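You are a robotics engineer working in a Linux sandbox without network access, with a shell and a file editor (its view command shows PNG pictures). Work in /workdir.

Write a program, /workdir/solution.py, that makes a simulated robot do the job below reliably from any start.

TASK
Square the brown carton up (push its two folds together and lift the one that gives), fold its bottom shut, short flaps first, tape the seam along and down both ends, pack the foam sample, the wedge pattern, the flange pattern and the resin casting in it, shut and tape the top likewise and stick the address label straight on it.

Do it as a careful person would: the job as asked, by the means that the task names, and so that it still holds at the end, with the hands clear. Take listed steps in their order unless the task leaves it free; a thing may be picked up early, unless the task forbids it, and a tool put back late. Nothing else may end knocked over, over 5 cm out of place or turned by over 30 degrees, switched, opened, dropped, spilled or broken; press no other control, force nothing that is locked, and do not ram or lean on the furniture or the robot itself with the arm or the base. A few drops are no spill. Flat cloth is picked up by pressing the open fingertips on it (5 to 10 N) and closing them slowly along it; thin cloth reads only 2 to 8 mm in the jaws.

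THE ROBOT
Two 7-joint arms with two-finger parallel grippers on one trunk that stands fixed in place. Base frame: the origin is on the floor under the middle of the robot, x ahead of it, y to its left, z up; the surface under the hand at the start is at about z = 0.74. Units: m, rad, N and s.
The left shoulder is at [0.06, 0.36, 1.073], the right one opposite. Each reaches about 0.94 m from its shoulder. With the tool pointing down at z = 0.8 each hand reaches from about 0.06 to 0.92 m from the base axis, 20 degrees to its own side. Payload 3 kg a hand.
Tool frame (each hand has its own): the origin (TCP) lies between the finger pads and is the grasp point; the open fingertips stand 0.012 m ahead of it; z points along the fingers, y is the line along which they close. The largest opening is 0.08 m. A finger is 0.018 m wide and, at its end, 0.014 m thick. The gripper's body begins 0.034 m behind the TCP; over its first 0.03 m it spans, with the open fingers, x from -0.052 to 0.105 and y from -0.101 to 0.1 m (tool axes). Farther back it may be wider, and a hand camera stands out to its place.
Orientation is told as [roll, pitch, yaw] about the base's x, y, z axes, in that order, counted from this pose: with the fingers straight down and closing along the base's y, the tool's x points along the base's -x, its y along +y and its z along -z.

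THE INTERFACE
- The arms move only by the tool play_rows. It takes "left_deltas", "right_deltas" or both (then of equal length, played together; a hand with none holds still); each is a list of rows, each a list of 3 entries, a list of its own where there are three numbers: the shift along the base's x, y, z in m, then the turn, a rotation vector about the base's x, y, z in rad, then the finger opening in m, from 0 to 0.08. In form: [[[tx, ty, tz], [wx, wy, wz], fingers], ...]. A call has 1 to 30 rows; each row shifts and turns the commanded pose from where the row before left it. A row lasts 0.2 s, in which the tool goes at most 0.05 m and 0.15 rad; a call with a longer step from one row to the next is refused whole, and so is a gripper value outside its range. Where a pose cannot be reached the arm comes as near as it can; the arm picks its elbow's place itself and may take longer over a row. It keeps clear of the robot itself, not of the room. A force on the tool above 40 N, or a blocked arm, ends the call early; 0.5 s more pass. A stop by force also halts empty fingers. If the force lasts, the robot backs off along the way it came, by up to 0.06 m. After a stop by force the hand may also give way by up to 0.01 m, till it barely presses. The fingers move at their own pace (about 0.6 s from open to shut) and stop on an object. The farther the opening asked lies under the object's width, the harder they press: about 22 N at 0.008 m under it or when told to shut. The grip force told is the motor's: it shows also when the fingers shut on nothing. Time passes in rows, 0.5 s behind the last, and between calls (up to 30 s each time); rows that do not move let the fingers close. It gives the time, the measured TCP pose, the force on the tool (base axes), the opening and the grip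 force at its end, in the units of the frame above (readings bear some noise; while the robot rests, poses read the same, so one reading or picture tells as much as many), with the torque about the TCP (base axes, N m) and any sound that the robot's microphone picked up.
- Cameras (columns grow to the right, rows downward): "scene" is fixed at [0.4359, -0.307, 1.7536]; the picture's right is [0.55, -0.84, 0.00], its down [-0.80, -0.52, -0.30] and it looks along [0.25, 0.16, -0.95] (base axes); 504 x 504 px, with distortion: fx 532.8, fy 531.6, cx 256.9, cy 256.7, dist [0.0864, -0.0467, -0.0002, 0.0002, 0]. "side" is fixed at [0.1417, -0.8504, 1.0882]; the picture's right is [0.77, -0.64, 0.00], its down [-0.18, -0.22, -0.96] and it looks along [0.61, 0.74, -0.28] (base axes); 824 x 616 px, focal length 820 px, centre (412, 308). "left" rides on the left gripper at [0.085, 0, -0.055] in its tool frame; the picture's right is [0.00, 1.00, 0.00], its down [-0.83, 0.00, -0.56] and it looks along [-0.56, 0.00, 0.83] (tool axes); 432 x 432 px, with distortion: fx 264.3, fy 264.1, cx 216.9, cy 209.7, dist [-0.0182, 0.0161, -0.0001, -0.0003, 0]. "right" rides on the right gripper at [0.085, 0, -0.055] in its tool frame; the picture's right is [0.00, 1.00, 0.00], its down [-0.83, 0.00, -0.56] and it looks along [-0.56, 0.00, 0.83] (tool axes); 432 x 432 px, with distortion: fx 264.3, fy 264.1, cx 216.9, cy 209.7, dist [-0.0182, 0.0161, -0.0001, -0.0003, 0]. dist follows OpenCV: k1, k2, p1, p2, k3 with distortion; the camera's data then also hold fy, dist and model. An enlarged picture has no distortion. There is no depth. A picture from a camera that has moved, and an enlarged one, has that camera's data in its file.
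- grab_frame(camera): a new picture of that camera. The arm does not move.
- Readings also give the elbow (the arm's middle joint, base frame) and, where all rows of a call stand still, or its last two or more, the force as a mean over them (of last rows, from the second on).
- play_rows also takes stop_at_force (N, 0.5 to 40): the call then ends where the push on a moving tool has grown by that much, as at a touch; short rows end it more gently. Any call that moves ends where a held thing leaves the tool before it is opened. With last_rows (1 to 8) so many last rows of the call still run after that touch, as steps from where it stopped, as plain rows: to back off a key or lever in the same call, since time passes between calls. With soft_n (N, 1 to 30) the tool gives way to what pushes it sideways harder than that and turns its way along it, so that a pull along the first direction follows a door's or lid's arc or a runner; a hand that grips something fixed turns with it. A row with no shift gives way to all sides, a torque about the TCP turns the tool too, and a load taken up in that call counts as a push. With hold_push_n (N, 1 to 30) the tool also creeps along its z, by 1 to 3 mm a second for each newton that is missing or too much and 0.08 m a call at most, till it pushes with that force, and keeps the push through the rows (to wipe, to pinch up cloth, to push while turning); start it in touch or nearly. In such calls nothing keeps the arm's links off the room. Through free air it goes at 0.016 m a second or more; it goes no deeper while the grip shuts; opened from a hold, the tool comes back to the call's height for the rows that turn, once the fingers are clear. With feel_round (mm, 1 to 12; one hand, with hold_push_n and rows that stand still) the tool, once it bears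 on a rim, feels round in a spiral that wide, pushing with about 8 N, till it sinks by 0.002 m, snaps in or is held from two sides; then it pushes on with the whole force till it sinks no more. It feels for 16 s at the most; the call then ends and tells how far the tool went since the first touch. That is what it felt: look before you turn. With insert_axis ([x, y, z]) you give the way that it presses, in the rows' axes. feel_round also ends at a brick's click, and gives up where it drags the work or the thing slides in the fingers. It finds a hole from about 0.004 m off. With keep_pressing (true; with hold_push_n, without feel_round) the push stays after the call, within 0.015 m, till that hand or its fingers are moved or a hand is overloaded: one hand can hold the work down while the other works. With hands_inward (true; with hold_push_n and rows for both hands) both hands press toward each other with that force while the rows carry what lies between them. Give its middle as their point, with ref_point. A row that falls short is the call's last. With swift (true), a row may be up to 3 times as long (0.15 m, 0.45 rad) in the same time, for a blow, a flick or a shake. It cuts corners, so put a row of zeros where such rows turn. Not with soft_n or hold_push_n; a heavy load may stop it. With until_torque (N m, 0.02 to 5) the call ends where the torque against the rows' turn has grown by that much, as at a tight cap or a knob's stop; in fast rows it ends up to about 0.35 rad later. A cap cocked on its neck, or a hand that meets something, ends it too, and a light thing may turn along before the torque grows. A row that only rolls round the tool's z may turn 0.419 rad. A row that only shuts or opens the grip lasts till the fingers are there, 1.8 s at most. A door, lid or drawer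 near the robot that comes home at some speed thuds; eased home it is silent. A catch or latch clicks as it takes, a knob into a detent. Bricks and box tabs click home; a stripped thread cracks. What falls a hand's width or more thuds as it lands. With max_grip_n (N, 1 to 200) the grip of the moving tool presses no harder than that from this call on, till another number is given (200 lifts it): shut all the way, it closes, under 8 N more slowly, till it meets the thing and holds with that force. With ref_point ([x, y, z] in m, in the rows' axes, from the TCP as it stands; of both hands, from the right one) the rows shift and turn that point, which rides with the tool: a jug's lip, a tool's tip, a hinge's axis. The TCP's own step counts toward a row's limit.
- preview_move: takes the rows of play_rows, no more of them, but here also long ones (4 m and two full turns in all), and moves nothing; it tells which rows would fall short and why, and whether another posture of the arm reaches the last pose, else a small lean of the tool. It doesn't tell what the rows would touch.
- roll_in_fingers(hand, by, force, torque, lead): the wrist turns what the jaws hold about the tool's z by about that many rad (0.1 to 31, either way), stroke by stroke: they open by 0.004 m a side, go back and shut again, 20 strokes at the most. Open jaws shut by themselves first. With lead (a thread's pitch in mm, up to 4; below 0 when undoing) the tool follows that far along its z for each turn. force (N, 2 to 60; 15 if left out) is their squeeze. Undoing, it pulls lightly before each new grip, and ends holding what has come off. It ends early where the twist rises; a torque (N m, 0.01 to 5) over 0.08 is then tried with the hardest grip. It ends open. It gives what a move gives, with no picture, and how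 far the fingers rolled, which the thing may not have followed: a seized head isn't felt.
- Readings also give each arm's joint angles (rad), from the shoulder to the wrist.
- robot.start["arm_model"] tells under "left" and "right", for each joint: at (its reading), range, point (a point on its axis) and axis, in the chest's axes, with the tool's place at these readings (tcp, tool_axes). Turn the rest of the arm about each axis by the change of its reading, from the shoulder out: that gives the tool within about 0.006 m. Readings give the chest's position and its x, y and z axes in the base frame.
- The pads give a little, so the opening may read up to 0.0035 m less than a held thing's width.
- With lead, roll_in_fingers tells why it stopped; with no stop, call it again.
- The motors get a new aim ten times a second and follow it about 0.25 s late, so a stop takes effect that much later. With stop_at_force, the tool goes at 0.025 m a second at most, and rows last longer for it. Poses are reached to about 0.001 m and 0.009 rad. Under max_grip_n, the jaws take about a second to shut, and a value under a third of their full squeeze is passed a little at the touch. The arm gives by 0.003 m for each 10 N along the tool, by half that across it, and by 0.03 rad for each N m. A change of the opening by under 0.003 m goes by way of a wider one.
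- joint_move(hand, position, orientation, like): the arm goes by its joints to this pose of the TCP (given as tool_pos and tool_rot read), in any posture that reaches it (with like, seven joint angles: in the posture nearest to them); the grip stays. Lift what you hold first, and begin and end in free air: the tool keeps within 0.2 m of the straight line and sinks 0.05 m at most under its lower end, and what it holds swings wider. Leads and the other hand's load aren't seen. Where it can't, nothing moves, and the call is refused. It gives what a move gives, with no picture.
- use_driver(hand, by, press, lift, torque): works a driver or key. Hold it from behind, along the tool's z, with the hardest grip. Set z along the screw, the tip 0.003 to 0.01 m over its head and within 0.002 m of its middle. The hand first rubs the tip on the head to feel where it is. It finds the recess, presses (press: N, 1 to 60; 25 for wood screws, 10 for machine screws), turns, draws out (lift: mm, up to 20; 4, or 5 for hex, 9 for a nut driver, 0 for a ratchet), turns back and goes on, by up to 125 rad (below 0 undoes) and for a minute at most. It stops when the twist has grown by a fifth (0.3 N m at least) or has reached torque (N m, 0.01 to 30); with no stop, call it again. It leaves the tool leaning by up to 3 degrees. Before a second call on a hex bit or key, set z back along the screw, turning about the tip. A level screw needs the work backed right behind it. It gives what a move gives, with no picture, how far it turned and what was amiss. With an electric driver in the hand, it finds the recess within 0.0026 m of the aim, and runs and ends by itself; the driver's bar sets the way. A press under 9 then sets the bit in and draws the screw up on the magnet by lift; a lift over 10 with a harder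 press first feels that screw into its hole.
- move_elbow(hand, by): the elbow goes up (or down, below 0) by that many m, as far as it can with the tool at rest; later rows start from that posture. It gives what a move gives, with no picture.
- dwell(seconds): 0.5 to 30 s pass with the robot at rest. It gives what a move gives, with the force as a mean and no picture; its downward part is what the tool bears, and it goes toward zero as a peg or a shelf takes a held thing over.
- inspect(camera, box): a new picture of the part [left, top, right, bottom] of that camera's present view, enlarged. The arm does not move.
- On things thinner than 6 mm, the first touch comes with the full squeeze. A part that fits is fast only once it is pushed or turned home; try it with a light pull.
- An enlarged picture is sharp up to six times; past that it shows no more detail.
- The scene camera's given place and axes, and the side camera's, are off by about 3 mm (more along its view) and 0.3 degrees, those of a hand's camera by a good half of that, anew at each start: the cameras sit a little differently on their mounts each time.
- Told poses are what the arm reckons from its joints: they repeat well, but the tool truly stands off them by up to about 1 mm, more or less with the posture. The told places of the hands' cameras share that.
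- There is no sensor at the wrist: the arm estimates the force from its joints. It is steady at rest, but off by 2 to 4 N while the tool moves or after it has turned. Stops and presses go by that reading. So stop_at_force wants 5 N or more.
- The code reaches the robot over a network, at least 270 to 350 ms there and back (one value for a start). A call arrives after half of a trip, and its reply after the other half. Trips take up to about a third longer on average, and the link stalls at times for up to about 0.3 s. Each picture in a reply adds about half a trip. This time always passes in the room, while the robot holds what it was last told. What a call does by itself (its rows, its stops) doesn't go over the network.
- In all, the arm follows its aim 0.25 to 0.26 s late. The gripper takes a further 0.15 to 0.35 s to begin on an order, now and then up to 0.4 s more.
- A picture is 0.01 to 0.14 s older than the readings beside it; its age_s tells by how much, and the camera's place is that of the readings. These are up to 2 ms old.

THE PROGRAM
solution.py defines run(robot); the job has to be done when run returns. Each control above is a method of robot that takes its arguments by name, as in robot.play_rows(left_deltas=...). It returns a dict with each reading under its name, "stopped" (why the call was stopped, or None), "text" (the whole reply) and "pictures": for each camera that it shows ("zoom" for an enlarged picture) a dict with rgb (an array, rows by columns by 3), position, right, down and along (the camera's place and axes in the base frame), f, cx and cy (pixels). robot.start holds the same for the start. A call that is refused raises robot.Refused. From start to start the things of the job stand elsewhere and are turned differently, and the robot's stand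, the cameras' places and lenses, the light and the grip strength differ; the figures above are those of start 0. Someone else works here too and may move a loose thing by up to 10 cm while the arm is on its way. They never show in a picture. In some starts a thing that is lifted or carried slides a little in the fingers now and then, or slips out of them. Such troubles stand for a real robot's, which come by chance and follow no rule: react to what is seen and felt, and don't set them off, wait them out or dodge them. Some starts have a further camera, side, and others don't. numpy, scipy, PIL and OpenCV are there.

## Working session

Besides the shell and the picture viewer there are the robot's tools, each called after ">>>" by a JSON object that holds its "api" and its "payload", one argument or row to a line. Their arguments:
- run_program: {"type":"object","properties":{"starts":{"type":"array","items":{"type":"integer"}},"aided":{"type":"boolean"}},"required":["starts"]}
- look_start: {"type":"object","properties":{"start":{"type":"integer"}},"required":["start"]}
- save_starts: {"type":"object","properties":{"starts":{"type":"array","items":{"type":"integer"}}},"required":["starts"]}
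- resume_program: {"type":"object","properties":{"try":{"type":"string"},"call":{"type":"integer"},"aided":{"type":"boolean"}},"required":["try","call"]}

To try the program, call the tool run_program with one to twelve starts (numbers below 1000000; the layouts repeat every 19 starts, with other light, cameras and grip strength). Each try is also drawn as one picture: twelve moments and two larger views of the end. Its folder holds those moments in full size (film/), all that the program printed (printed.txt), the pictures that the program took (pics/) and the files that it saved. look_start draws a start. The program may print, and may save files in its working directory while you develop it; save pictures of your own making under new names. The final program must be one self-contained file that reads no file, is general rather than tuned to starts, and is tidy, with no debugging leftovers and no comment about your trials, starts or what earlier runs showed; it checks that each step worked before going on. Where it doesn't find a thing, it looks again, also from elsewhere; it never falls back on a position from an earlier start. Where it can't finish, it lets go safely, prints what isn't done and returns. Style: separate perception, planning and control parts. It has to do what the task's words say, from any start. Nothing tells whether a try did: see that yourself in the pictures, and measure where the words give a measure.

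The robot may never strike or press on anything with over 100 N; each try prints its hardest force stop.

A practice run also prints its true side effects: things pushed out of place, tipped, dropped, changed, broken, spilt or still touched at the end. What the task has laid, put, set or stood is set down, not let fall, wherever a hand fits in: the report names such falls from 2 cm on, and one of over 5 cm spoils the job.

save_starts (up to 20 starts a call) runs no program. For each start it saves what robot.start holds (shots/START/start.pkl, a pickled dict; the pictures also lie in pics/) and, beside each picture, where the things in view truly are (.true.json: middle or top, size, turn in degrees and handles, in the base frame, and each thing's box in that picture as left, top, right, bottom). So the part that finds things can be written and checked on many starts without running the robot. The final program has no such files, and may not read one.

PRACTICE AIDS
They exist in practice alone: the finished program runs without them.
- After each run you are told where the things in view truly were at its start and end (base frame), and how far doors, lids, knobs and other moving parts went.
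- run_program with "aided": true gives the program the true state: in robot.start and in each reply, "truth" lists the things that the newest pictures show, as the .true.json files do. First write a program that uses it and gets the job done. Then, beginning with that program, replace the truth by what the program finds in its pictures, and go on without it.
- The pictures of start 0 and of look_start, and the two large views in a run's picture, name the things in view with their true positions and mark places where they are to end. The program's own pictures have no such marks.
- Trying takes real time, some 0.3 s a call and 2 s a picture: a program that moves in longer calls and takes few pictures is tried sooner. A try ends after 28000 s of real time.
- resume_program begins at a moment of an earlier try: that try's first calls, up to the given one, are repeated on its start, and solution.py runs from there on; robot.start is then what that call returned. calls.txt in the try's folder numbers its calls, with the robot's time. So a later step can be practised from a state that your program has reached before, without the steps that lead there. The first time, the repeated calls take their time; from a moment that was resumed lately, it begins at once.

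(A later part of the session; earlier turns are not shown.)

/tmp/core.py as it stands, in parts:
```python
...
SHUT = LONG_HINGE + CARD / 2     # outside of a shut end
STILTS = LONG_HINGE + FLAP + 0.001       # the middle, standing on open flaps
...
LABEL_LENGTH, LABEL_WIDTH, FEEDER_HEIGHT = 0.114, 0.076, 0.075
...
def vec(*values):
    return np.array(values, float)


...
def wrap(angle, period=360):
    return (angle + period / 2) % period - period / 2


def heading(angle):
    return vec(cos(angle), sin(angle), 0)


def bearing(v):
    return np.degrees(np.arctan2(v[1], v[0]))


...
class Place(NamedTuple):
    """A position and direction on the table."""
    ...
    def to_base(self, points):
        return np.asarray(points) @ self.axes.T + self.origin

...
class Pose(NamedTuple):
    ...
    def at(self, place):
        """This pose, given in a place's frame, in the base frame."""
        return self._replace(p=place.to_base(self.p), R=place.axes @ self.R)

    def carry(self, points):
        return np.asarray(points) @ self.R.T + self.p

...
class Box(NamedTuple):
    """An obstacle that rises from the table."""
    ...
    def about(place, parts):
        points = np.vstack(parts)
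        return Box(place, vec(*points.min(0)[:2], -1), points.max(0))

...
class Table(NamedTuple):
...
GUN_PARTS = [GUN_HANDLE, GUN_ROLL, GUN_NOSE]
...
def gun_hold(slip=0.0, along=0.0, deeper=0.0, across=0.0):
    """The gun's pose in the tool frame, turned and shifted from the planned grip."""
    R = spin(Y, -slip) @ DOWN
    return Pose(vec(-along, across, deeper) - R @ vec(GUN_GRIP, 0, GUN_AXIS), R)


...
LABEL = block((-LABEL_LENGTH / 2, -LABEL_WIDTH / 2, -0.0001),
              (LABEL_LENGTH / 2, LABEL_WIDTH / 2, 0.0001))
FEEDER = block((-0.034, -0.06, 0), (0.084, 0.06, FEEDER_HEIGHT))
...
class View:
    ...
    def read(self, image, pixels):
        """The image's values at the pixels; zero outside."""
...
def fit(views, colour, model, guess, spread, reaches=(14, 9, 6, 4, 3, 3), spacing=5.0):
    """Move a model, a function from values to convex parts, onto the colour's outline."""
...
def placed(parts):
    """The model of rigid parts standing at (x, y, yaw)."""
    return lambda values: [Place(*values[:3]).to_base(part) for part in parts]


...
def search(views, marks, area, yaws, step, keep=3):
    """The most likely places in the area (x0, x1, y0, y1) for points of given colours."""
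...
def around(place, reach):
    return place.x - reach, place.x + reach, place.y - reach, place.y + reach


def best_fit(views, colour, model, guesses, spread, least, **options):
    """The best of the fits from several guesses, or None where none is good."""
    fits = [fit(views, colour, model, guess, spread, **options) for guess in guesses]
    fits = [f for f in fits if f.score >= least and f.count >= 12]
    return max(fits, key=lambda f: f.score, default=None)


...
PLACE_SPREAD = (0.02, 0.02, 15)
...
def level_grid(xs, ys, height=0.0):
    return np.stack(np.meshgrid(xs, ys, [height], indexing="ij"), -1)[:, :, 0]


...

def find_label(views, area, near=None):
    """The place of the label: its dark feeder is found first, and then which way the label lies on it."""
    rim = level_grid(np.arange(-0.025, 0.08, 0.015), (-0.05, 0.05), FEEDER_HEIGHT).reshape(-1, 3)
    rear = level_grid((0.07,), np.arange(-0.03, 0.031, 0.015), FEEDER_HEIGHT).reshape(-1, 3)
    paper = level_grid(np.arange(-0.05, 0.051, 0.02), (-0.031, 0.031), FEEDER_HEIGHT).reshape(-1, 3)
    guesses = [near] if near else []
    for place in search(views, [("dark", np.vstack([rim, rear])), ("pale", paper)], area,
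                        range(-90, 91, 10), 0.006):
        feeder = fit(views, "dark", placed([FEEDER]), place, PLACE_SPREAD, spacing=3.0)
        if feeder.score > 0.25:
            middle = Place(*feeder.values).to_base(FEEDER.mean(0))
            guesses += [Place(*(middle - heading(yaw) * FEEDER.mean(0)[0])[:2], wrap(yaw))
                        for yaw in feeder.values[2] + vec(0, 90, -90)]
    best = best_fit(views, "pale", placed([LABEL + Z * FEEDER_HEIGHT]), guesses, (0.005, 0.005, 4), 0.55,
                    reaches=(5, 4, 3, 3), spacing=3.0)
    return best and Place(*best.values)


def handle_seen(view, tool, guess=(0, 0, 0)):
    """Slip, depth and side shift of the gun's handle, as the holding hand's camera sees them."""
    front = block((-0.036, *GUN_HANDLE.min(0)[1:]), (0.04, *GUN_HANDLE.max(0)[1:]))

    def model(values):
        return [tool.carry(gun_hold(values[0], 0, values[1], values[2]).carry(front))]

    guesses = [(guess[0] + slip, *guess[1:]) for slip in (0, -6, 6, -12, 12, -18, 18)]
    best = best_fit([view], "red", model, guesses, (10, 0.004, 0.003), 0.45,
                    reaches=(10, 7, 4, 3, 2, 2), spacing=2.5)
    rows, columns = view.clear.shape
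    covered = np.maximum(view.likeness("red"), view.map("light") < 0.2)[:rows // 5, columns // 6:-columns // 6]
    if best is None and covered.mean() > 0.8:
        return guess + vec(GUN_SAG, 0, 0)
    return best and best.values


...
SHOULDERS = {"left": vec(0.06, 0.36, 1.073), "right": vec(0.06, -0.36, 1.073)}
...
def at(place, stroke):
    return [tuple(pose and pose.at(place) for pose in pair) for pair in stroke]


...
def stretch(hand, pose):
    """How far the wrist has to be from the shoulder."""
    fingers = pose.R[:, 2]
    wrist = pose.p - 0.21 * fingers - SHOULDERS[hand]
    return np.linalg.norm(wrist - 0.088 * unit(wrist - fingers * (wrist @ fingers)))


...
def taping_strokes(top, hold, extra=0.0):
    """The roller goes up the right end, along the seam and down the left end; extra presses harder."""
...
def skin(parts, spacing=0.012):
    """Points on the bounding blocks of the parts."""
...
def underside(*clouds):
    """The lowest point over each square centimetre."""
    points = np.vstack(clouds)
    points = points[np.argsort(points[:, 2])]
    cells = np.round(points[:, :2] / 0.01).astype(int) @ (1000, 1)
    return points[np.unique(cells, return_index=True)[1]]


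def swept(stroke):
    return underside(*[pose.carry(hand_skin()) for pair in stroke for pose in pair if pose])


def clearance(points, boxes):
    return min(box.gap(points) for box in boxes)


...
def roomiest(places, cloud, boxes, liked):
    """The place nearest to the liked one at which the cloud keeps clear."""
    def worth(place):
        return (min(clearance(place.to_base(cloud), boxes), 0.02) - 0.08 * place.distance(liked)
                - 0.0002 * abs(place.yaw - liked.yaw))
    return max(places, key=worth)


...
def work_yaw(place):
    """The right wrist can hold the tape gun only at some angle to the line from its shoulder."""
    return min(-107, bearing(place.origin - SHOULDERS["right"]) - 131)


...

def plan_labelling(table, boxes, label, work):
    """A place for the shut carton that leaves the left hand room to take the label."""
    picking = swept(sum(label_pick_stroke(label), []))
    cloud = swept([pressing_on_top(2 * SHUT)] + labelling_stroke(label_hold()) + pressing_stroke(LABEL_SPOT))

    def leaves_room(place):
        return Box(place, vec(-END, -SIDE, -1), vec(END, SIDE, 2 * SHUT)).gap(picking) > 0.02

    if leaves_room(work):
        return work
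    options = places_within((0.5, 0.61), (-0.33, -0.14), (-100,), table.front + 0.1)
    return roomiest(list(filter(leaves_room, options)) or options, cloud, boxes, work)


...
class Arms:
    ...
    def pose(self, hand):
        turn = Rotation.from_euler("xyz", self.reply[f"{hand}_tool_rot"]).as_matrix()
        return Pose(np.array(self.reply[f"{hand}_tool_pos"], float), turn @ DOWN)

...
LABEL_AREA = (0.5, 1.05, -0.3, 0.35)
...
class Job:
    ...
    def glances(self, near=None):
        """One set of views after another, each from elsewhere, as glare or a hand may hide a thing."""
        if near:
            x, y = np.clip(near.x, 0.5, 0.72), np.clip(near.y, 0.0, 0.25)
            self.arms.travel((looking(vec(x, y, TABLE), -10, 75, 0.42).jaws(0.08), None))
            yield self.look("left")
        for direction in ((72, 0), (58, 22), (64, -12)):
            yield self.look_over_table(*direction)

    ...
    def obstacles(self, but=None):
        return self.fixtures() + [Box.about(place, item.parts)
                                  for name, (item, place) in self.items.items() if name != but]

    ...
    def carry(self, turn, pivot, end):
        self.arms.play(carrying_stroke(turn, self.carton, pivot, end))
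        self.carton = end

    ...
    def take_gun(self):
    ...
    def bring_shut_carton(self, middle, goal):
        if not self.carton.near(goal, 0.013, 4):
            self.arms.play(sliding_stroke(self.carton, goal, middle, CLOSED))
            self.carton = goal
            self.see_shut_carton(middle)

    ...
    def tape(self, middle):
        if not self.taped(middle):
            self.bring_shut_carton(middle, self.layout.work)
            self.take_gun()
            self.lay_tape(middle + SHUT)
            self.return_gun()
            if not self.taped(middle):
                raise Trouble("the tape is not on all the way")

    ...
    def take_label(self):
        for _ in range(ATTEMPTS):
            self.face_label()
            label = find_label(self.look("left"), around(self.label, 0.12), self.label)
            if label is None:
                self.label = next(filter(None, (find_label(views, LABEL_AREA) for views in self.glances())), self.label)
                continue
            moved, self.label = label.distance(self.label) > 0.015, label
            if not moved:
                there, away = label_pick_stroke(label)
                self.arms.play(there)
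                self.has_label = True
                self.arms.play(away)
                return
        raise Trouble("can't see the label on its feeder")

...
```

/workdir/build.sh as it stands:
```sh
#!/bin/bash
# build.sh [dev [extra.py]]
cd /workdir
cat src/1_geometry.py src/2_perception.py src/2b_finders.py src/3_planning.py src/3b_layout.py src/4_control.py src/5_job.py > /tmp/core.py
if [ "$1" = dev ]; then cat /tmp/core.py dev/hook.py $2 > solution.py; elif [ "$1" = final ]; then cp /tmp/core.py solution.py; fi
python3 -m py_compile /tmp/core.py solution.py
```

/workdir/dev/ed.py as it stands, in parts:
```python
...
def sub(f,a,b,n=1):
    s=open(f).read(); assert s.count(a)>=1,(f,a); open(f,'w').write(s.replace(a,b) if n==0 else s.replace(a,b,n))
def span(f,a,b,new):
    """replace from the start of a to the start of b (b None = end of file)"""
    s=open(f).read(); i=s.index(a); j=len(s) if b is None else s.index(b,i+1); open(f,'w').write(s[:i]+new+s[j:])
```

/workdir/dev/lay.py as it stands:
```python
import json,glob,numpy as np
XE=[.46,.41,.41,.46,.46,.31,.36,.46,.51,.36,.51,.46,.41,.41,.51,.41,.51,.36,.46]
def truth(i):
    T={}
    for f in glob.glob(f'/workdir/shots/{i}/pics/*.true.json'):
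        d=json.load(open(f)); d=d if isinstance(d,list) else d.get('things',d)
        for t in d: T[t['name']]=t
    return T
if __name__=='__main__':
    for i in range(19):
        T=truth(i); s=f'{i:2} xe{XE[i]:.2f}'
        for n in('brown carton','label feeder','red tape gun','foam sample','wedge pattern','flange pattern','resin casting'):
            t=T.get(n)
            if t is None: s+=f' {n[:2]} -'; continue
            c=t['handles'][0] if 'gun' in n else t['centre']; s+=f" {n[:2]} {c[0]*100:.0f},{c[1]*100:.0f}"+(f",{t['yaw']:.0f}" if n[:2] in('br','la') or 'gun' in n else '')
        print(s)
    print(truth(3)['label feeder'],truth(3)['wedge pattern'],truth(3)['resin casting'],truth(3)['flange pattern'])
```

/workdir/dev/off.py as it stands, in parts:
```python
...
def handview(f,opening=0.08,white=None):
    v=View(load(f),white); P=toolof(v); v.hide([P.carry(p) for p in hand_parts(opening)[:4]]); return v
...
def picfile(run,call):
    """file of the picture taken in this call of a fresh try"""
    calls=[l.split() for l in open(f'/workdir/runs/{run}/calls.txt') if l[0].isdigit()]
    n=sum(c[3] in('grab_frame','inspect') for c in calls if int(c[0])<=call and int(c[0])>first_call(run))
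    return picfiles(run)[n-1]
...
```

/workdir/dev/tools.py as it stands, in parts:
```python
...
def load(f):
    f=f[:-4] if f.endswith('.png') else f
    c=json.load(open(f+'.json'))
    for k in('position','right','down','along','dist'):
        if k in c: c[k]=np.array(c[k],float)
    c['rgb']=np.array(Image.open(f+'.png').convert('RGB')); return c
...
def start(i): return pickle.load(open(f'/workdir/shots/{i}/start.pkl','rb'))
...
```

```bash
cd /workdir; sed -n 60,120p dev/fake.py | cut -c1-220; grep -n "class Kin" -A45 dev/tools.py | cut -c1-200; python3 - <<'E'
import pickle
s=pickle.load(open('/workdir/shots/0/start.pkl','rb'))
print([j['range'] for j in s['arm_model']['right']['joints']] if 'joints' in s['arm_model']['right'] else s['arm_model']['right'].keys())
E
```

```text
            if verbose: print('  pick',name,vec(*self.items[name][1]))
            g=Job.pick(self,name,plan)
            if g is None or g.room<0.004: robot.notes['grasp '+name+robot.where()]=g and round(g.room,3)
            return g
        def put_down(self,hand,pose): robot.notes['parked']=robot.notes.get('parked','')+hand[0]; Job.put_down(self,hand,pose)
        def pull(self,name,boxes):
            item,place=self.items[name]; h,poses=plan_pull(item,place,self.table,boxes); self.arms.move(h,*poses); d=poses[4].p-poses[3].p; self.items[name]=item,place.moved(*d[:2]); robot.notes['pull '+name]=h,d.round(2
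        def take_gun(self): robot.hold['right']=0.022; Job.take_gun(self)
    G.update(find_flat_carton=lambda *a,**k:Found(Place(*L['carton']),vec(2),1),find_gun=lambda *a,**k:Found(Place(L['gun'][0],L['gun'][1],wrap(L['gun'][2])),1,1),find_label=lambda *a,**k:Place(*L['label']),
      find_item=lambda v,item,near=None,area=None:Found(near or Place(*L['items'][[n for n in ITEMS if ITEMS[n] is item][0]]),(),1),find_table=lambda *a:Table(*L['table'][:2],Place(0.755,-.377,-12) if i==5 else Place(XE[
      handle_at=lambda *a:1,handle_seen=lambda *a:np.zeros(3),gun_seen=lambda *a:None,tape_cover=lambda v,*a:(v,.04,.04),locate=lambda v,c,s,st,near,**k:Found(near,st[0],1),lies_inside=lambda *a:True if 'stow' in robot.p
      label_seen=lambda *a:label_hold(),find_posture=lambda k,near:(list(POSTURES)[min(k,2)],near),find_stuck_label=lambda *a:LABEL_SPOT*(1,1,0))
    t0=time.process_time(); j=J(robot); j.run()
    gaps={}
    boxes=dict(zip(['board']*7+['feeder','gun','gun','gun'],[None]*11)); fx=j.fixtures(); groups={'board':fx[:-5],'feeder':fx[-5:-3],'gun':fx[-3:]}
    for w,h,P in robot.poses:
        pts=P.carry(hand_skin()[::2])
        if pts[:,2].min()>1.1: continue
        for n,b in groups.items():
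            if (n=='gun' and '_gun' in w) or (n=='gun' and 'lay_tape' in w) or(n=='feeder' and 'take_label' in w): continue
            c=clearance(pts,b)
            if c<0.01: k=n+':'+w.split('/')[0]+h[0]; gaps[k]=min(gaps.get(k,1),round(float(c),3))
    f=lambda p:'%.3f,%.3f,%d'%tuple(p)
    print(i,'t%.0f calls %d cpu %.0f'%(robot.t,robot.calls,time.process_time()-t0),'S',f(j.layout.squaring),'M',f(j.layout.turning),j.layout.cramped,'W',f(j.layout.work),'L',f(j.carton),gaps,{k:v for k,v in robot.notes.i
    for k,v in robot.notes.items():
        if isinstance(v,tuple): print('    ',k,*v)
    return j,robot
if __name__=='__main__':
    KINEMATICS=sys.argv[1]=='k'
    for i in map(int,sys.argv[2:]): dry(i)
dict_keys(['at', 'range', 'point', 'axis', 'slides', 'tcp', 'tool_axes'])
```

```bash
cd /workdir; python3 - <<'E'
import pickle
s=pickle.load(open('/workdir/shots/0/start.pkl','rb'))
print(s['arm_model']['right']['range'])
E
cat > /tmp/a.py <<'E'
exec(open('/workdir/dev/off.py').read())
hold=gun_hold()
GS=skin(GUN_PARTS,0.008)
st=taping_strokes(2*SHUT,hold)
gun=underside(*[p[1].carry(hold.carry(GS)) for p in st.along_top+st.down_end+st.cut if p[1]])
labs={}
for i in (5,9,17,2):
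    T=truth(i); t=T['address label']; lab=Place(*t['centre'][:2],t['yaw']+90)
    labs[i]=[Box.about(lab,[p]) for p in (FEEDER,LABEL+Z*FEEDER_HEIGHT)]
for x,y in [(0.58,-0.12),(0.565,-0.135)]+list(itertools.product((0.55,0.535,0.52),(-0.135,-0.12,-0.105,-0.09,-0.075))):
  for yaw in (None,1):
    pl=Place(x,y,0); b=bearing(pl.origin-SHOULDERS['right'])-131; pl=pl._replace(yaw=b if yaw else work_yaw(pl))
    if yaw and b<-106: continue
    ps=[p[1].at(pl) for p in sum(st,[]) if p[1]]
    s=[stretch('right',p) for p in ps]
    W=[p.p-0.21*p.R[:,2] for p in ps]
    print('%.3f %.3f %.0f'%tuple(pl),'stretch %.3f..%.3f'%(min(s),max(s)),'min wrist x %.3f'%min(w[0] for w in W),[round(1000*clearance(pl.to_base(gun),b)) for b in labs.values()])
E
python3 /tmp/a.py
```

```text
[[-2.86234, 2.86234], [-1.72788, 1.72788], [-2.86234, 2.86234], [0.10472, 3.03687], [-2.86234, 2.86234], [-0.57596, 3.12414], [-3.64774, 2.07694]]
0.580 -0.120 -107 stretch 0.232..0.649 min wrist x 0.300 [-26, -12, 6, 21]
0.565 -0.135 -107 stretch 0.217..0.629 min wrist x 0.285 [-18, 3, 13, 32]
0.550 -0.135 -107 stretch 0.203..0.620 min wrist x 0.270 [-12, 18, 28, 47]
0.550 -0.120 -107 stretch 0.202..0.632 min wrist x 0.270 [-12, 18, 31, 50]
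0.550 -0.120 -105 stretch 0.211..0.623 min wrist x 0.277 [-7, 24, 38, 55]
0.550 -0.105 -107 stretch 0.203..0.644 min wrist x 0.270 [-6, 18, 35, 54]
0.550 -0.105 -104 stretch 0.217..0.628 min wrist x 0.282 [3, 29, 45, 62]
0.550 -0.090 -107 stretch 0.204..0.656 min wrist x 0.270 [-7, 20, 41, 59]
0.550 -0.090 -102 stretch 0.223..0.634 min wrist x 0.288 [6, 36, 55, 67]
0.550 -0.075 -107 stretch 0.207..0.668 min wrist x 0.270 [2, 25, 48, 63]
0.550 -0.075 -101 stretch 0.230..0.640 min wrist x 0.293 [17, 43, 60, 75]
0.535 -0.135 -107 stretch 0.188..0.612 min wrist x 0.255 [3, 29, 43, 60]
0.535 -0.135 -106 stretch 0.194..0.606 min wrist x 0.260 [7, 33, 47, 65]
0.535 -0.120 -107 stretch 0.188..0.624 min wrist x 0.255 [2, 31, 45, 64]
0.535 -0.120 -104 stretch 0.200..0.611 min wrist x 0.265 [10, 40, 54, 72]
0.535 -0.105 -107 stretch 0.188..0.636 min wrist x 0.255 [1, 33, 50, 68]
0.535 -0.105 -103 stretch 0.205..0.617 min wrist x 0.270 [15, 46, 62, 78]
0.535 -0.090 -107 stretch 0.190..0.648 min wrist x 0.255 [8, 34, 54, 74]
0.535 -0.090 -101 stretch 0.212..0.623 min wrist x 0.276 [23, 53, 71, 83]
0.535 -0.075 -107 stretch 0.193..0.660 min wrist x 0.255 [10, 40, 62, 77]
0.535 -0.075 -100 stretch 0.218..0.630 min wrist x 0.281 [31, 60, 77, 90]
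0.520 -0.135 -107 stretch 0.173..0.604 min wrist x 0.240 [18, 42, 57, 74]
0.520 -0.135 -105 stretch 0.182..0.595 min wrist x 0.247 [23, 49, 64, 81]
0.520 -0.120 -107 stretch 0.173..0.616 min wrist x 0.240 [17, 44, 59, 79]
0.520 -0.120 -103 stretch 0.188..0.600 min wrist x 0.253 [28, 57, 71, 88]
0.520 -0.105 -107 stretch 0.174..0.628 min wrist x 0.240 [16, 47, 64, 83]
0.520 -0.105 -102 stretch 0.194..0.606 min wrist x 0.258 [32, 64, 79, 94]
0.520 -0.090 -107 stretch 0.176..0.640 min wrist x 0.240 [21, 49, 68, 88]
0.520 -0.090 -101 stretch 0.201..0.612 min wrist x 0.264 [40, 70, 87, 99]
0.520 -0.075 -107 stretch 0.179..0.653 min wrist x 0.240 [24, 53, 74, 92]
0.520 -0.075 -99 stretch 0.207..0.619 min wrist x 0.269 [47, 77, 93, 105]
```

```bash
cd /workdir; cat dev/ed.py; grep -n "def sliding_stroke" -B32 -A26 src/3_planning.py; sed -n 470,530p src/3_planning.py; grep -n "def search" -A34 src/2_perception.py
```

```text
G='/workdir/src/1_geometry.py'; V='/workdir/src/2_perception.py'; F='/workdir/src/2b_finders.py'; P='/workdir/src/3_planning.py'; L='/workdir/src/3b_layout.py'; C='/workdir/src/4_control.py'; J='/workdir/src/5_job.py'; H='/workdir/dev/hook.py'
def sub(f,a,b,n=1):
    s=open(f).read(); assert s.count(a)>=1,(f,a); open(f,'w').write(s.replace(a,b) if n==0 else s.replace(a,b,n))
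def span(f,a,b,new):
    """replace from the start of a to the start of b (b None = end of file)"""
    s=open(f).read(); i=s.index(a); j=len(s) if b is None else s.index(b,i+1); open(f,'w').write(s[:i]+new+s[j:])
199-    roll = [clamp(share, -0.004, 0.015) for share in np.linspace(0, 1, 13 if turn.sweep else 1)]
200-    leave = [clamp(1, -0.004, 0.015), clamp(1, -0.004, -0.0005, 3), clamp(1, -0.004, -0.0005, 2),
201-             clamp(1, 0.006, 0, 3), clamp(1, 0.04, 0.02), clamp(1, 0.06, 0.14)]
202-    return take, roll, leave
203-
204-
205-def glide(pair, start, end, step=0.02):
206-    """Base frame: the hands ride with the carton from start to end."""
207-    steps = int(max(start.distance(end), abs(wrap(end.yaw - start.yaw)) / 250) / step) + 1
208-    return [at(start.toward(end, (k + 1) / steps), [pair])[0] for k in range(steps)]
209-
210-
211-def carrying_stroke(turn, start, pivot, end):
212-    """Base frame: the whole way, with the turn made at the pivot."""
213-    take, roll, leave = carrying_strokes(turn)
214-    return (at(start, take) + glide(roll[0], start, pivot) + at(pivot, roll[1:])
215-            + glide(roll[-1], pivot, end) + at(end, leave[1:]))
216-
217-
218-def pressing_on_top(top, fold=90):
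219-    """Each hand with one finger on either long flap."""
220-    radius = 0.066
221-    return tuple(fingertip(vec(-side * 0.09, 0, top + radius * cos(fold)), tipped(side * X, 33),
222-                           2 * (SIDE - radius * sin(fold)), (0.009, 0, 0.012)) for side in (1, -1))
223-
224-
225-def pressing_down(top):
226-    """The fingers close in step with the long flaps, so that they don't rub and shift the carton."""
227-    first = pressing_on_top(top, 42)
228-    return [raised(first, 0.08), raised(first, 0.02)] + [slow(pressing_on_top(top, fold), 2) for fold in range(42, 91, 12)]
229-
230-
231:def sliding_stroke(start, end, middle, flaps):
232-    """Base frame: the standing carton is slid by pressing on its folded top, or else by its near flap."""
233-    if min(flaps[2:]) > 25:
234-        down = pressing_down(middle + SHUT)
235-        pressed = raised(down[-1], -0.003)
236-        take, leave = at(start, down + [pressed]), [pressed] + down[::-1]
237-        pressed = slow(pressed, 1)
238-    else:
239-        along = Z * cos(flaps[2]) + Y * sin(flaps[2])
240-        pose = Pose(vec(0, CARD / 2 - SIDE, middle + LONG_HINGE) + along * 0.068, frame(-along, X), 0.06)
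241-        pressed = None, pose.jaws(0.0)
242-        take = alone("left", LEFT_ASIDE) + at(start, alone(
243-            "right", pose.up(0.09), pose.shifted(along * 0.035).slow(2), pose.slow(3), pressed[1].slow(5)))
244-        leave = alone("right", pressed[1].slow(2), pose.slow(4), pose.shifted(along * 0.04), pose.up(0.1))
245-    return take + glide(pressed, start, end, 0.01) + at(end, leave)
246-
247-
248-def on_flap(R, grip, hinge, inward, fold, radius, press):
249-    """The pose in which the fingertips bear on the outside of a flap."""
250-    along = Z * cos(fold) + inward * sin(fold)
251-    outward = Z * sin(fold) - inward * cos(fold)
252-    extent = np.abs(outward @ R[:, :2]) @ (0.009, grip / 2 + 0.014)
253-    return fingertip(hinge + along * radius + outward * (CARD + extent - press), R, grip, (0, 0, 0.012))
254-
255-
256-def short_flap_stroke(middle, overbend):
257-    """Both short flaps are bent in past square, so that they stay low."""
LABEL_POSTURES = ([0.5, 0.4, -0.2, 2.0, -2.3, 0.3, 1.0], [-0.2, 0.6, 0.9, 2.0, -2.5, 0.1, 1.0],
                  [1.4, 0.8, -0.9, 2.0, 2.4, 0.4, -3.3])


def label_grasp(label):
    """Base frame: the left hand at the free end of the label on its feeder."""
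    R = frame(X * cos(33) - Z * sin(33), Y)
    return Pose(vec(-LABEL_GRIP, 0, FEEDER_HEIGHT + 0.005), R, 0.03).at(label)


def label_pick_stroke(label):
    """Base frame: to the label's free end, and then off with it."""
    grasp, back = label_grasp(label), -heading(label.yaw)
    there = alone("left", grasp.shifted(back * 0.06 + Z * 0.16), grasp.shifted(back * 0.04 + Z * 0.05),
                  grasp.shifted(back * 0.035 + Z * 0.003).slow(4), grasp.slow(5), grasp.jaws(0.0).slow(5))
    away = alone("left", *[grasp.jaws(0.0).shifted(back * x + Z * z).slow(rows)
                           for x, z, rows in ((0.02, 0.02, 4), (0.06, 0.07, 5), (0.07, 0.16, 3))])
    return there, away


LABEL_SPOT = vec(-0.025, -0.0415, 2 * SHUT)      # its middle, on the near flap


def label_hover(hold, height):
    """The left hand with the label's far end at this height over its place, straight along the seam."""
    R = frame(X * cos(20) - Z * sin(20), Y)
    R = spin(Z, -bearing(R @ hold.R[:, 0])) @ R
    far_end = LABEL_SPOT + X * LABEL_LENGTH / 2 + Z * height
    return Pose(far_end - R @ hold.carry(X * LABEL_LENGTH / 2), R, 0.0)


def dab(spot, grip):
    """Right-hand poses that press once on the label."""
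    pose = Pose(spot + Z * 0.011, frame(vec(-0.15, 0, -1), X), grip)
    return [pose.up(0.014), pose.up(0.007), pose.slow(4), pose]


def labelling_stroke(hold):
    """The far end goes down first, and the right hand holds it down while the left lets go."""
    touch = label_hover(hold, 0.0)
    far_end = LABEL_SPOT + X * LABEL_LENGTH / 2
    span = far_end - touch.p
    lowered = [touch._replace(p=far_end - vec(np.sqrt(span[0] ** 2 + span[2] ** 2 - height ** 2), span[1], -height))
               for height in np.linspace(-span[2], 0.024, 4)]
    let_go = lowered[-1].up(0.003).jaws(0.012)
    dabs = dab(LABEL_SPOT + X * 0.045, 0.03) + dab(LABEL_SPOT + X * 0.022, 0.03)
    stroke = alone("left", touch.up(0.015), *[pose.slow(3) for pose in lowered])
    stroke += alone("right", dabs[0].up(0.1), *dabs)
    stroke += alone("left", let_go.slow(4), let_go.shifted(-X * 0.03).slow(6),
                    Pose(let_go.p + vec(-0.1, 0, 0.12), tipped(X, 45, Y)))
    return stroke + alone("right", dabs[-1].up(0.014).slow(2), dabs[-1].up(0.1))


def pressing_stroke(middle):
    """The label is pressed along its middle from the stuck end on, and back along its edges."""
    spots = [middle + X * x for x in np.linspace(0.047, -0.047, 5)]
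    poses = []
    for line, grip in ((spots[1:], 0.012), (spots[::-1], 0.044)):
        dabs = [dab(spot, grip) for spot in line]
        poses += [dabs[0][0].slow(7)] + [pose for over, *down in dabs for pose in (over, *down, over)]
    return alone("right", poses[0].up(0.1).slow(1), *poses, poses[-1].up(0.1))
204:def search(views, marks, area, yaws, step, keep=3):
205-    """The most likely places in the area (x0, x1, y0, y1) for points of given colours."""
206-    grid = np.mgrid[area[0]:area[1]:step, area[2]:area[3]:step, TABLE:TABLE + 0.5].reshape(3, -1).T
207-    total = sum(len(points) for _, points in marks)
208-    found = []
209-    for yaw in yaws:
210-        turned = [(colour, points @ spin(Z, yaw).T) for colour, points in marks]
211-        colour, points = turned[0]
212-        sample = points[::max(1, len(points) // 8)]
213-        spots = grid[evidence(views, colour, grid[:, None] + sample).mean(1) > -0.2]
214-        if len(spots):
215-            scores = sum(evidence(views, colour, spots[:, None] + points).sum(1)
216-                         for colour, points in turned) / total
217-            found += [(scores[i], Place(*spots[i, :2], yaw)) for i in np.argsort(-scores)[:40]]
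218-    best = []
219-    for score, place in sorted(found, reverse=True):
220-        if len(best) < keep and score > 0.1 and not any(place.near(other, 0.04, 40) for other in best):
221-            best.append(place)
222-    return best
223-
224-
225-def around(place, reach):
226-    return place.x - reach, place.x + reach, place.y - reach, place.y + reach
227-
228-
229-def best_fit(views, colour, model, guesses, spread, least, **options):
230-    """The best of the fits from several guesses, or None where none is good."""
231-    fits = [fit(views, colour, model, guess, spread, **options) for guess in guesses]
232-    fits = [f for f in fits if f.score >= least and f.count >= 12]
233-    return max(fits, key=lambda f: f.score, default=None)
```

```bash
cd /workdir; cat > /tmp/e.py <<'E'
exec(open('/workdir/dev/ed.py').read())
sub(L,'''def plan_labelling(''','''def plan_taping(table, boxes, work, top):
    """The work place, or else one swung round the right shoulder where the gun keeps clear beyond the left end."""
    hold = gun_hold()
    stroke = sum(taping_strokes(top, hold), [])
    cloud = underside(swept(stroke), *[pose.carry(hold.carry(skin(GUN_PARTS))) for _, pose in stroke if pose])
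    swung = [Place(*(SHOULDERS["right"] + heading(angle) * 0.56)[:2], angle - 131) for angle in (26, 28, 30, 32)]
    return roomiest([work] + [place for place in swung if place.x > table.front + 0.095], cloud, boxes, work)


def plan_labelling(''')
sub(J,'''            self.bring_shut_carton(middle, self.layout.work)
            self.take_gun()''','''            self.bring_shut_carton(middle, plan_taping(self.table, self.obstacles(), self.layout.work, middle + SHUT))
            self.take_gun()''')
sub(J,"x, y = np.clip(near.x, 0.5, 0.72)","x, y = np.clip(near.x, 0.5, 0.64)")
span(F,"def find_label(","def handle_seen",'''def find_label(views, area, near=None):
    """The place of the label: its dark feeder is found first, and then how the label lies on it."""
    def best_of(guesses):
        return best_fit(views, "pale", placed([LABEL + Z * FEEDER_HEIGHT]), guesses, (0.005, 0.005, 4), 0.55,
                        reaches=(5, 4, 3, 3), spacing=3.0)

    rim = level_grid(np.arange(-0.025, 0.08, 0.015), (-0.05, 0.05), FEEDER_HEIGHT).reshape(-1, 3)
    rear = level_grid((0.07,), np.arange(-0.03, 0.031, 0.015), FEEDER_HEIGHT).reshape(-1, 3)
    paper = level_grid(np.arange(-0.05, 0.051, 0.02), (-0.031, 0.031), FEEDER_HEIGHT).reshape(-1, 3)
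    guesses = [near] if near else []
    for place in search(views, [("dark", np.vstack([rim, rear])), ("pale", paper)], area,
                        range(-90, 91, 10), 0.006):
        feeder = fit(views, "dark", placed([FEEDER]), place, PLACE_SPREAD, spacing=3.0)
        if feeder.score > 0.25:
            middle = Place(*feeder.values).to_base(FEEDER.mean(0))
            guesses += [Place(*(middle - heading(yaw) * FEEDER.mean(0)[0])[:2], wrap(yaw))
                        for yaw in feeder.values[2] + vec(0, 90, -90)]
    best = best_of(guesses)
    if best is None and near:
        best = best_of(search(views, [("pale", paper), ("dark", paper * (1.25, 1.5, 1))], around(near, 0.08),
                              range(-90, 91, 6), 0.004, keep=6))
    return best and Place(*best.values)


''')
sub(J,"(find_label(views, LABEL_AREA) for views in self.glances())), self.label)","(find_label(views, LABEL_AREA, self.label)\n                                                for views in self.glances())), self.label)")
E
python3 /tmp/e.py; ./build.sh; grep -n "watch(" dev/hook.py | cut -c1-200; cat > /tmp/a.py <<'E'
exec(open('/workdir/dev/off.py').read())
run='061_start81'
near=Place(0.676,0.038,2.6)
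for cs in ([276],[278,279,281,282],[284,285,287,288],[290,291,293,294]):
    vs=[handview(picfile(run,c),0.03 if c==276 else 0.08) for c in cs]
    t=time.process_time(); print(cs,find_label(vs,around(near,0.12) if len(cs)==1 else LABEL_AREA,near),time.process_time()-t)
LAY=pickle.load(open('/workdir/dev/layouts.pkl','rb'))
for i in range(19):
    lab=Place(*LAY[i]['label']); boxes=[Box.about(lab, [part]) for part in (FEEDER, LABEL + Z * FEEDER_HEIGHT)]
    w={2:(565,-135),5:(580,-120),6:(565,-105),9:(565,-120),13:(565,-120),17:(565,-135),1:(565,-120)}.get(i,(580,-120))
    print(i,[np.round(plan_taping(Table(XE[i],0.3,None),boxes,Place(w[0]/1000,w[1]/1000,-107),t),3) for t in (STILTS+SHUT,2*SHUT)])
E
python3 /tmp/a.py
```

```text
134:def watch(name, show):
233:            watch(name, show)
[276] Place(x=np.float64(0.693022882004483), y=np.float64(0.08660366040966928), yaw=np.float64(-41.24401625485032)) 0.25266276
[278, 279, 281, 282] Place(x=np.float64(0.6943112756181766), y=np.float64(0.08267157079875882), yaw=np.float64(-40.67387933672539)) 1.6057671599999999
[284, 285, 287, 288] Place(x=np.float64(0.6929022997919437), y=np.float64(0.08435685489932518), yaw=np.float64(-40.5971933528213)) 1.4306463199999997
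[290, 291, 293, 294] None 1.5874732390000004
0 [array([   0.58,   -0.12, -107.  ]), array([   0.58,   -0.12, -107.  ])]
1 [array([   0.565,   -0.12 , -107.   ]), array([   0.565,   -0.12 , -107.   ])]
2 [array([   0.565,   -0.135, -107.   ]), array([   0.565,   -0.135, -107.   ])]
3 [array([   0.58,   -0.12, -107.  ]), array([   0.58,   -0.12, -107.  ])]
4 [array([   0.58,   -0.12, -107.  ]), array([   0.58,   -0.12, -107.  ])]
5 [array([   0.58,   -0.12, -107.  ]), array([  0.535,  -0.063, -99.   ])]
6 [array([   0.565,   -0.105, -107.   ]), array([   0.565,   -0.105, -107.   ])]
7 [array([   0.58,   -0.12, -107.  ]), array([   0.58,   -0.12, -107.  ])]
8 [array([   0.58,   -0.12, -107.  ]), array([   0.58,   -0.12, -107.  ])]
9 [array([   0.565,   -0.12 , -107.   ]), array([   0.554,   -0.097, -103.   ])]
10 [array([   0.58,   -0.12, -107.  ]), array([   0.58,   -0.12, -107.  ])]
11 [array([   0.58,   -0.12, -107.  ]), array([   0.58,   -0.12, -107.  ])]
12 [array([   0.58,   -0.12, -107.  ]), array([   0.58,   -0.12, -107.  ])]
13 [array([   0.565,   -0.12 , -107.   ]), array([   0.565,   -0.12 , -107.   ])]
14 [array([   0.58,   -0.12, -107.  ]), array([   0.58,   -0.12, -107.  ])]
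15 [array([   0.58,   -0.12, -107.  ]), array([   0.58,   -0.12, -107.  ])]
16 [array([   0.58,   -0.12, -107.  ]), array([   0.58,   -0.12, -107.  ])]
17 [array([   0.565,   -0.135, -107.   ]), array([   0.563,   -0.115, -105.   ])]
18 [array([   0.58,   -0.12, -107.  ]), array([   0.58,   -0.12, -107.  ])]
```

```bash
cd /workdir; cat res.py; sed -n 222,290p dev/hook.py; cat build.sh; echo 'SUBST = False' > /tmp/x.py; ./res.py 13 061_start81 061_start85 061_start93; ./build.sh dev /tmp/x.py
```

```text
#!/usr/bin/env python3
# res.py step run_dir...  -> sets dev/resume.json and prints the call numbers
import sys,json,pickle,re,os
f='/workdir/dev/resume.json'; R=json.load(open(f)) if os.path.exists(f) else {}
for d in sys.argv[2:]:
    p=f'/workdir/runs/{d}/ck{sys.argv[1]}.pkl'; R[re.search(r'start(\d+)',d).group(1)]=p; print(d,pickle.load(open(p,'rb'))['calls'])
json.dump(R,open(f,'w'))
        if t and tc:
            out.append("%s %s y%.0f t%.0f" % (n[:2], mm(tc[0].to_local(t["centre"])), wrap(t["yaw"] - tc[0].yaw), t["tilt"]))
    return " | ".join(out)


def run(robot):
    for name, show in dict(find_gun=s_gun, find_gun_on_edge=s_gun, plan_gun_flip=lambda r, *a: pl(r[0]), plan_pull=lambda r, *a: r[0] + mm(r[1][3].p) + " " + mm(r[1][4].p), find_label=s_place("address label"), find_item=s_item, find_flat_carton=s_flat, locate=s_locate,
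                           camera_shift=lambda r, *a: str(r if r is None else mm(r * 10)), handle_seen=s_handle, label_seen=s_label, gun_seen=lambda r, *a: str(r), tape_cover=lambda r, *a: str(np.round(r, 3)),
                           find_table=lambda r, *a: mm(r[:2]) + " " + pl(r[2]), lies_inside=lambda r, *a: str(r) + " " + things_line(), find_stuck_label=lambda r, *a: str(r), find_posture=lambda r, *a: r[0] + " " + pl(r[1]),
                           plan_layout=lambda r, *a: " ".join(map(pl, r[:3])) + " " + str(r[3]), plan_parking=lambda r, *a: pl(r), plan_drag=lambda r, *a: pl(r[0]), plan_gun_shift=lambda r, *a: pl(r[0]), shows_carton=lambda r, *a: None if r else "False", plan_labelling=lambda r, *a, **k: pl(r)).items():
        if name in globals():
            watch(name, show)
    spy = Spy(robot); job = Job(spy); first = 0
    number = int(re.search(r"start(\d+)", os.getcwd()).group(1))
    if robot.start["time"] > 0:
        path = json.load(open("/workdir/dev/resume.json"))[str(number)]
        state = rich(pickle.load(open(path, "rb"))); first = state.pop("step"); _D["calls"] = state.pop("calls"); job.arms.aim = state.pop("aim")
        job.__dict__.update(state); job.mount = state.get('mount', {})
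    steps = job.steps(); names = [n for n, _ in steps]
    job.steps = lambda: steps[first:STOP_AT]
    _attempt_ = job.attempt; _let_go = job.let_go

    def _attempt(name, step):
        k = names.index(name); log("STEP", k, name)
        pickle.dump(plain(dict({a: v for a, v in job.__dict__.items() if a != "arms" and not callable(v)}, step=k, calls=_D["calls"], aim=job.arms.aim)), open("ck%d.pkl" % k, "wb"))
        return _attempt_(name, step)

    def let_go():
        log("TROUBLE", str(sys.exc_info()[1])[:200])
        for cam in ("side", "scene"):
            try:
                spy.grab_frame(camera=cam)
            except robot.Refused:
                pass
        _let_go()
    job.attempt, job.let_go = _attempt, let_go
    try:
        if "main" in globals():
            main(job, number)
        else:
            job.run()
        if STOP_AT < len(steps):
            _attempt(names[STOP_AT], lambda: None)
    except Exception:
        log("CRASH", traceback.format_exc()[-700:])
    log("END", things_line())
#!/bin/bash
# build.sh [dev [extra.py]]
cd /workdir
cat src/1_geometry.py src/2_perception.py src/2b_finders.py src/3_planning.py src/3b_layout.py src/4_control.py src/5_job.py > /tmp/core.py
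if [ "$1" = dev ]; then cat /tmp/core.py dev/hook.py $2 > solution.py; elif [ "$1" = final ]; then cp /tmp/core.py solution.py; fi
python3 -m py_compile /tmp/core.py solution.py
061_start81 228
061_start85 238
061_start93 229
```

>>> {"api": "resume_program", "payload": {
  "try": "061_start81",
  "call": 228,
  "aided": true
}}

```text
start 81: the program ran to its end; ended at 1069 s after 218 calls; force stops 0; side effects: tape gun on the floor; picture: runs/062_start81/film.png
truly, at the start (base frame, m): foam sample middle [0.446, -0.087, 0.755], turned 122.0 degrees; brown carton inside top [0.443, -0.35, 0.823], turned -88.0 degrees; wedge pattern middle [0.425, 0.083, 0.753], turned 77.0 degrees; flange pattern middle [0.553, 0.13, 0.755], turned -100.0 degrees; resin casting middle [0.587, -0.048, 0.757], turned 71.0 degrees; address label middle [0.675, 0.038, 0.815], turned -87.0 degrees; brown carton left bottom flap middle [0.399, -0.321, 0.748], turned to 0.0 degrees (shut 90.0, open 0.0); brown carton front bottom flap middle [0.397, -0.352, 0.742], turned to 0.0 degrees (shut 90.0, open 0.0); brown carton left wall middle [0.484, -0.318, 0.748], turned to 2.0 degrees (shut 90.0, open 0.0); label feeder middle [0.701, 0.039, 0.777], turned -87.0 degrees; brown carton back bottom flap middle [0.403, -0.511, 0.751], turned to 0.0 degrees (shut 90.0, open 0.0); brown carton back wall middle [0.491, -0.508, 0.751], turned to 178.0 degrees (shut 90.0, open 0.0); brown carton right bottom flap middle [0.408, -0.541, 0.745], turned to -0.0 degrees (shut 90.0, open 0.0); brown carton left top flap middle [0.569, -0.315, 0.748], turned to 0.0 degrees (shut 90.0, open 0.0); brown carton front top flap middle [0.574, -0.345, 0.742], turned to 0.0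 degrees (shut 90.0, open 0.0); brown carton right wall middle [0.493, -0.538, 0.745], turned to 2.0 degrees (shut 90.0, open 0.0)
truly, at the end (base frame, m): brown carton middle [0.634, -0.143, 0.79], turned -118.0 degrees; wedge pattern middle [0.523, -0.165, 0.76], turned 6.0 degrees; flange pattern middle [0.531, -0.118, 0.761], turned -128.0 degrees; resin casting middle [0.556, -0.076, 0.763], turned -27.0 degrees; address label middle [0.675, 0.038, 0.815], turned -87.0 degrees; brown carton left top flap middle [0.595, -0.042, 0.836], turned to 87.8 degrees (shut 90.0, open 0.0); leaflet middle [0.847, -0.397, 0.873], turned -103.0 degrees; brown carton back top flap middle [0.517, -0.083, 0.863], turned to 52.4 degrees (shut 90.0, open 0.0); brown carton front top flap middle [0.606, -0.128, 0.863], turned to 52.3 degrees (shut 90.0, open 0.0); label feeder middle [0.701, 0.04, 0.777], turned -87.0 degrees; brown carton left wall middle [0.614, -0.006, 0.79], turned to 89.2 degrees (shut 90.0, open 0.0)
truly, parts that move: brown carton left bottom flap turns from 90 (shut) to 0 (open) degrees: 0 at the start, 0 to 115.3 on the way, 89.7 at the end; brown carton front bottom flap turns from 90 (shut) to 0 (open) degrees: 0 at the start, 0 to 90.3 on the way, 90 at the end; brown carton left wall turns from 90 (shut) to 0 (open) degrees: 2 at the start, 2 to 90.2 on the way, 89.2 at the end; brown carton back bottom flap turns from 90 (shut) to 0 (open) degrees: 0 at the start, -0.4 to 90.3 on the way, 90 at the end; brown carton back wall turns from 90 (shut) to 0 (open) degrees: 178 at the start, 89.8 to 178 on the way, 90.8 at the end; brown carton right bottom flap turns from 90 (shut) to 0 (open) degrees: -0 at the start, -0 to 117.9 on the way, 89.7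 at the end; brown carton left top flap turns from 90 (shut) to 0 (open) degrees: 0 at the start, -0.8 to 108.4 on the way, 87.8 at the end; brown carton front top flap turns from 90 (shut) to 0 (open) degrees: 0 at the start, -33.9 to 90.3 on the way, 52.3 at the end
Could not tape the top: a pose is out of reach
Could not let go as planned: a pose is out of reach
Could not let go as planned: a pose is out of reach
Could not let go as planned: a pose is out of reach
Could not tape the top: can't see the tape gun
Could not tape the top: can't see the tape gun
Could not tape the top: can't see the tape gun
Could not tape the top: a pose is out of reach
Could not let go as planned: a pose is out of reach
Could not let go as planned: a pose is out of reach
Could not let go as planned: a pose is out of reach
Could not tape the top: can't see the tape gun
Not done: tape the top; stick the label on; press the label down
```

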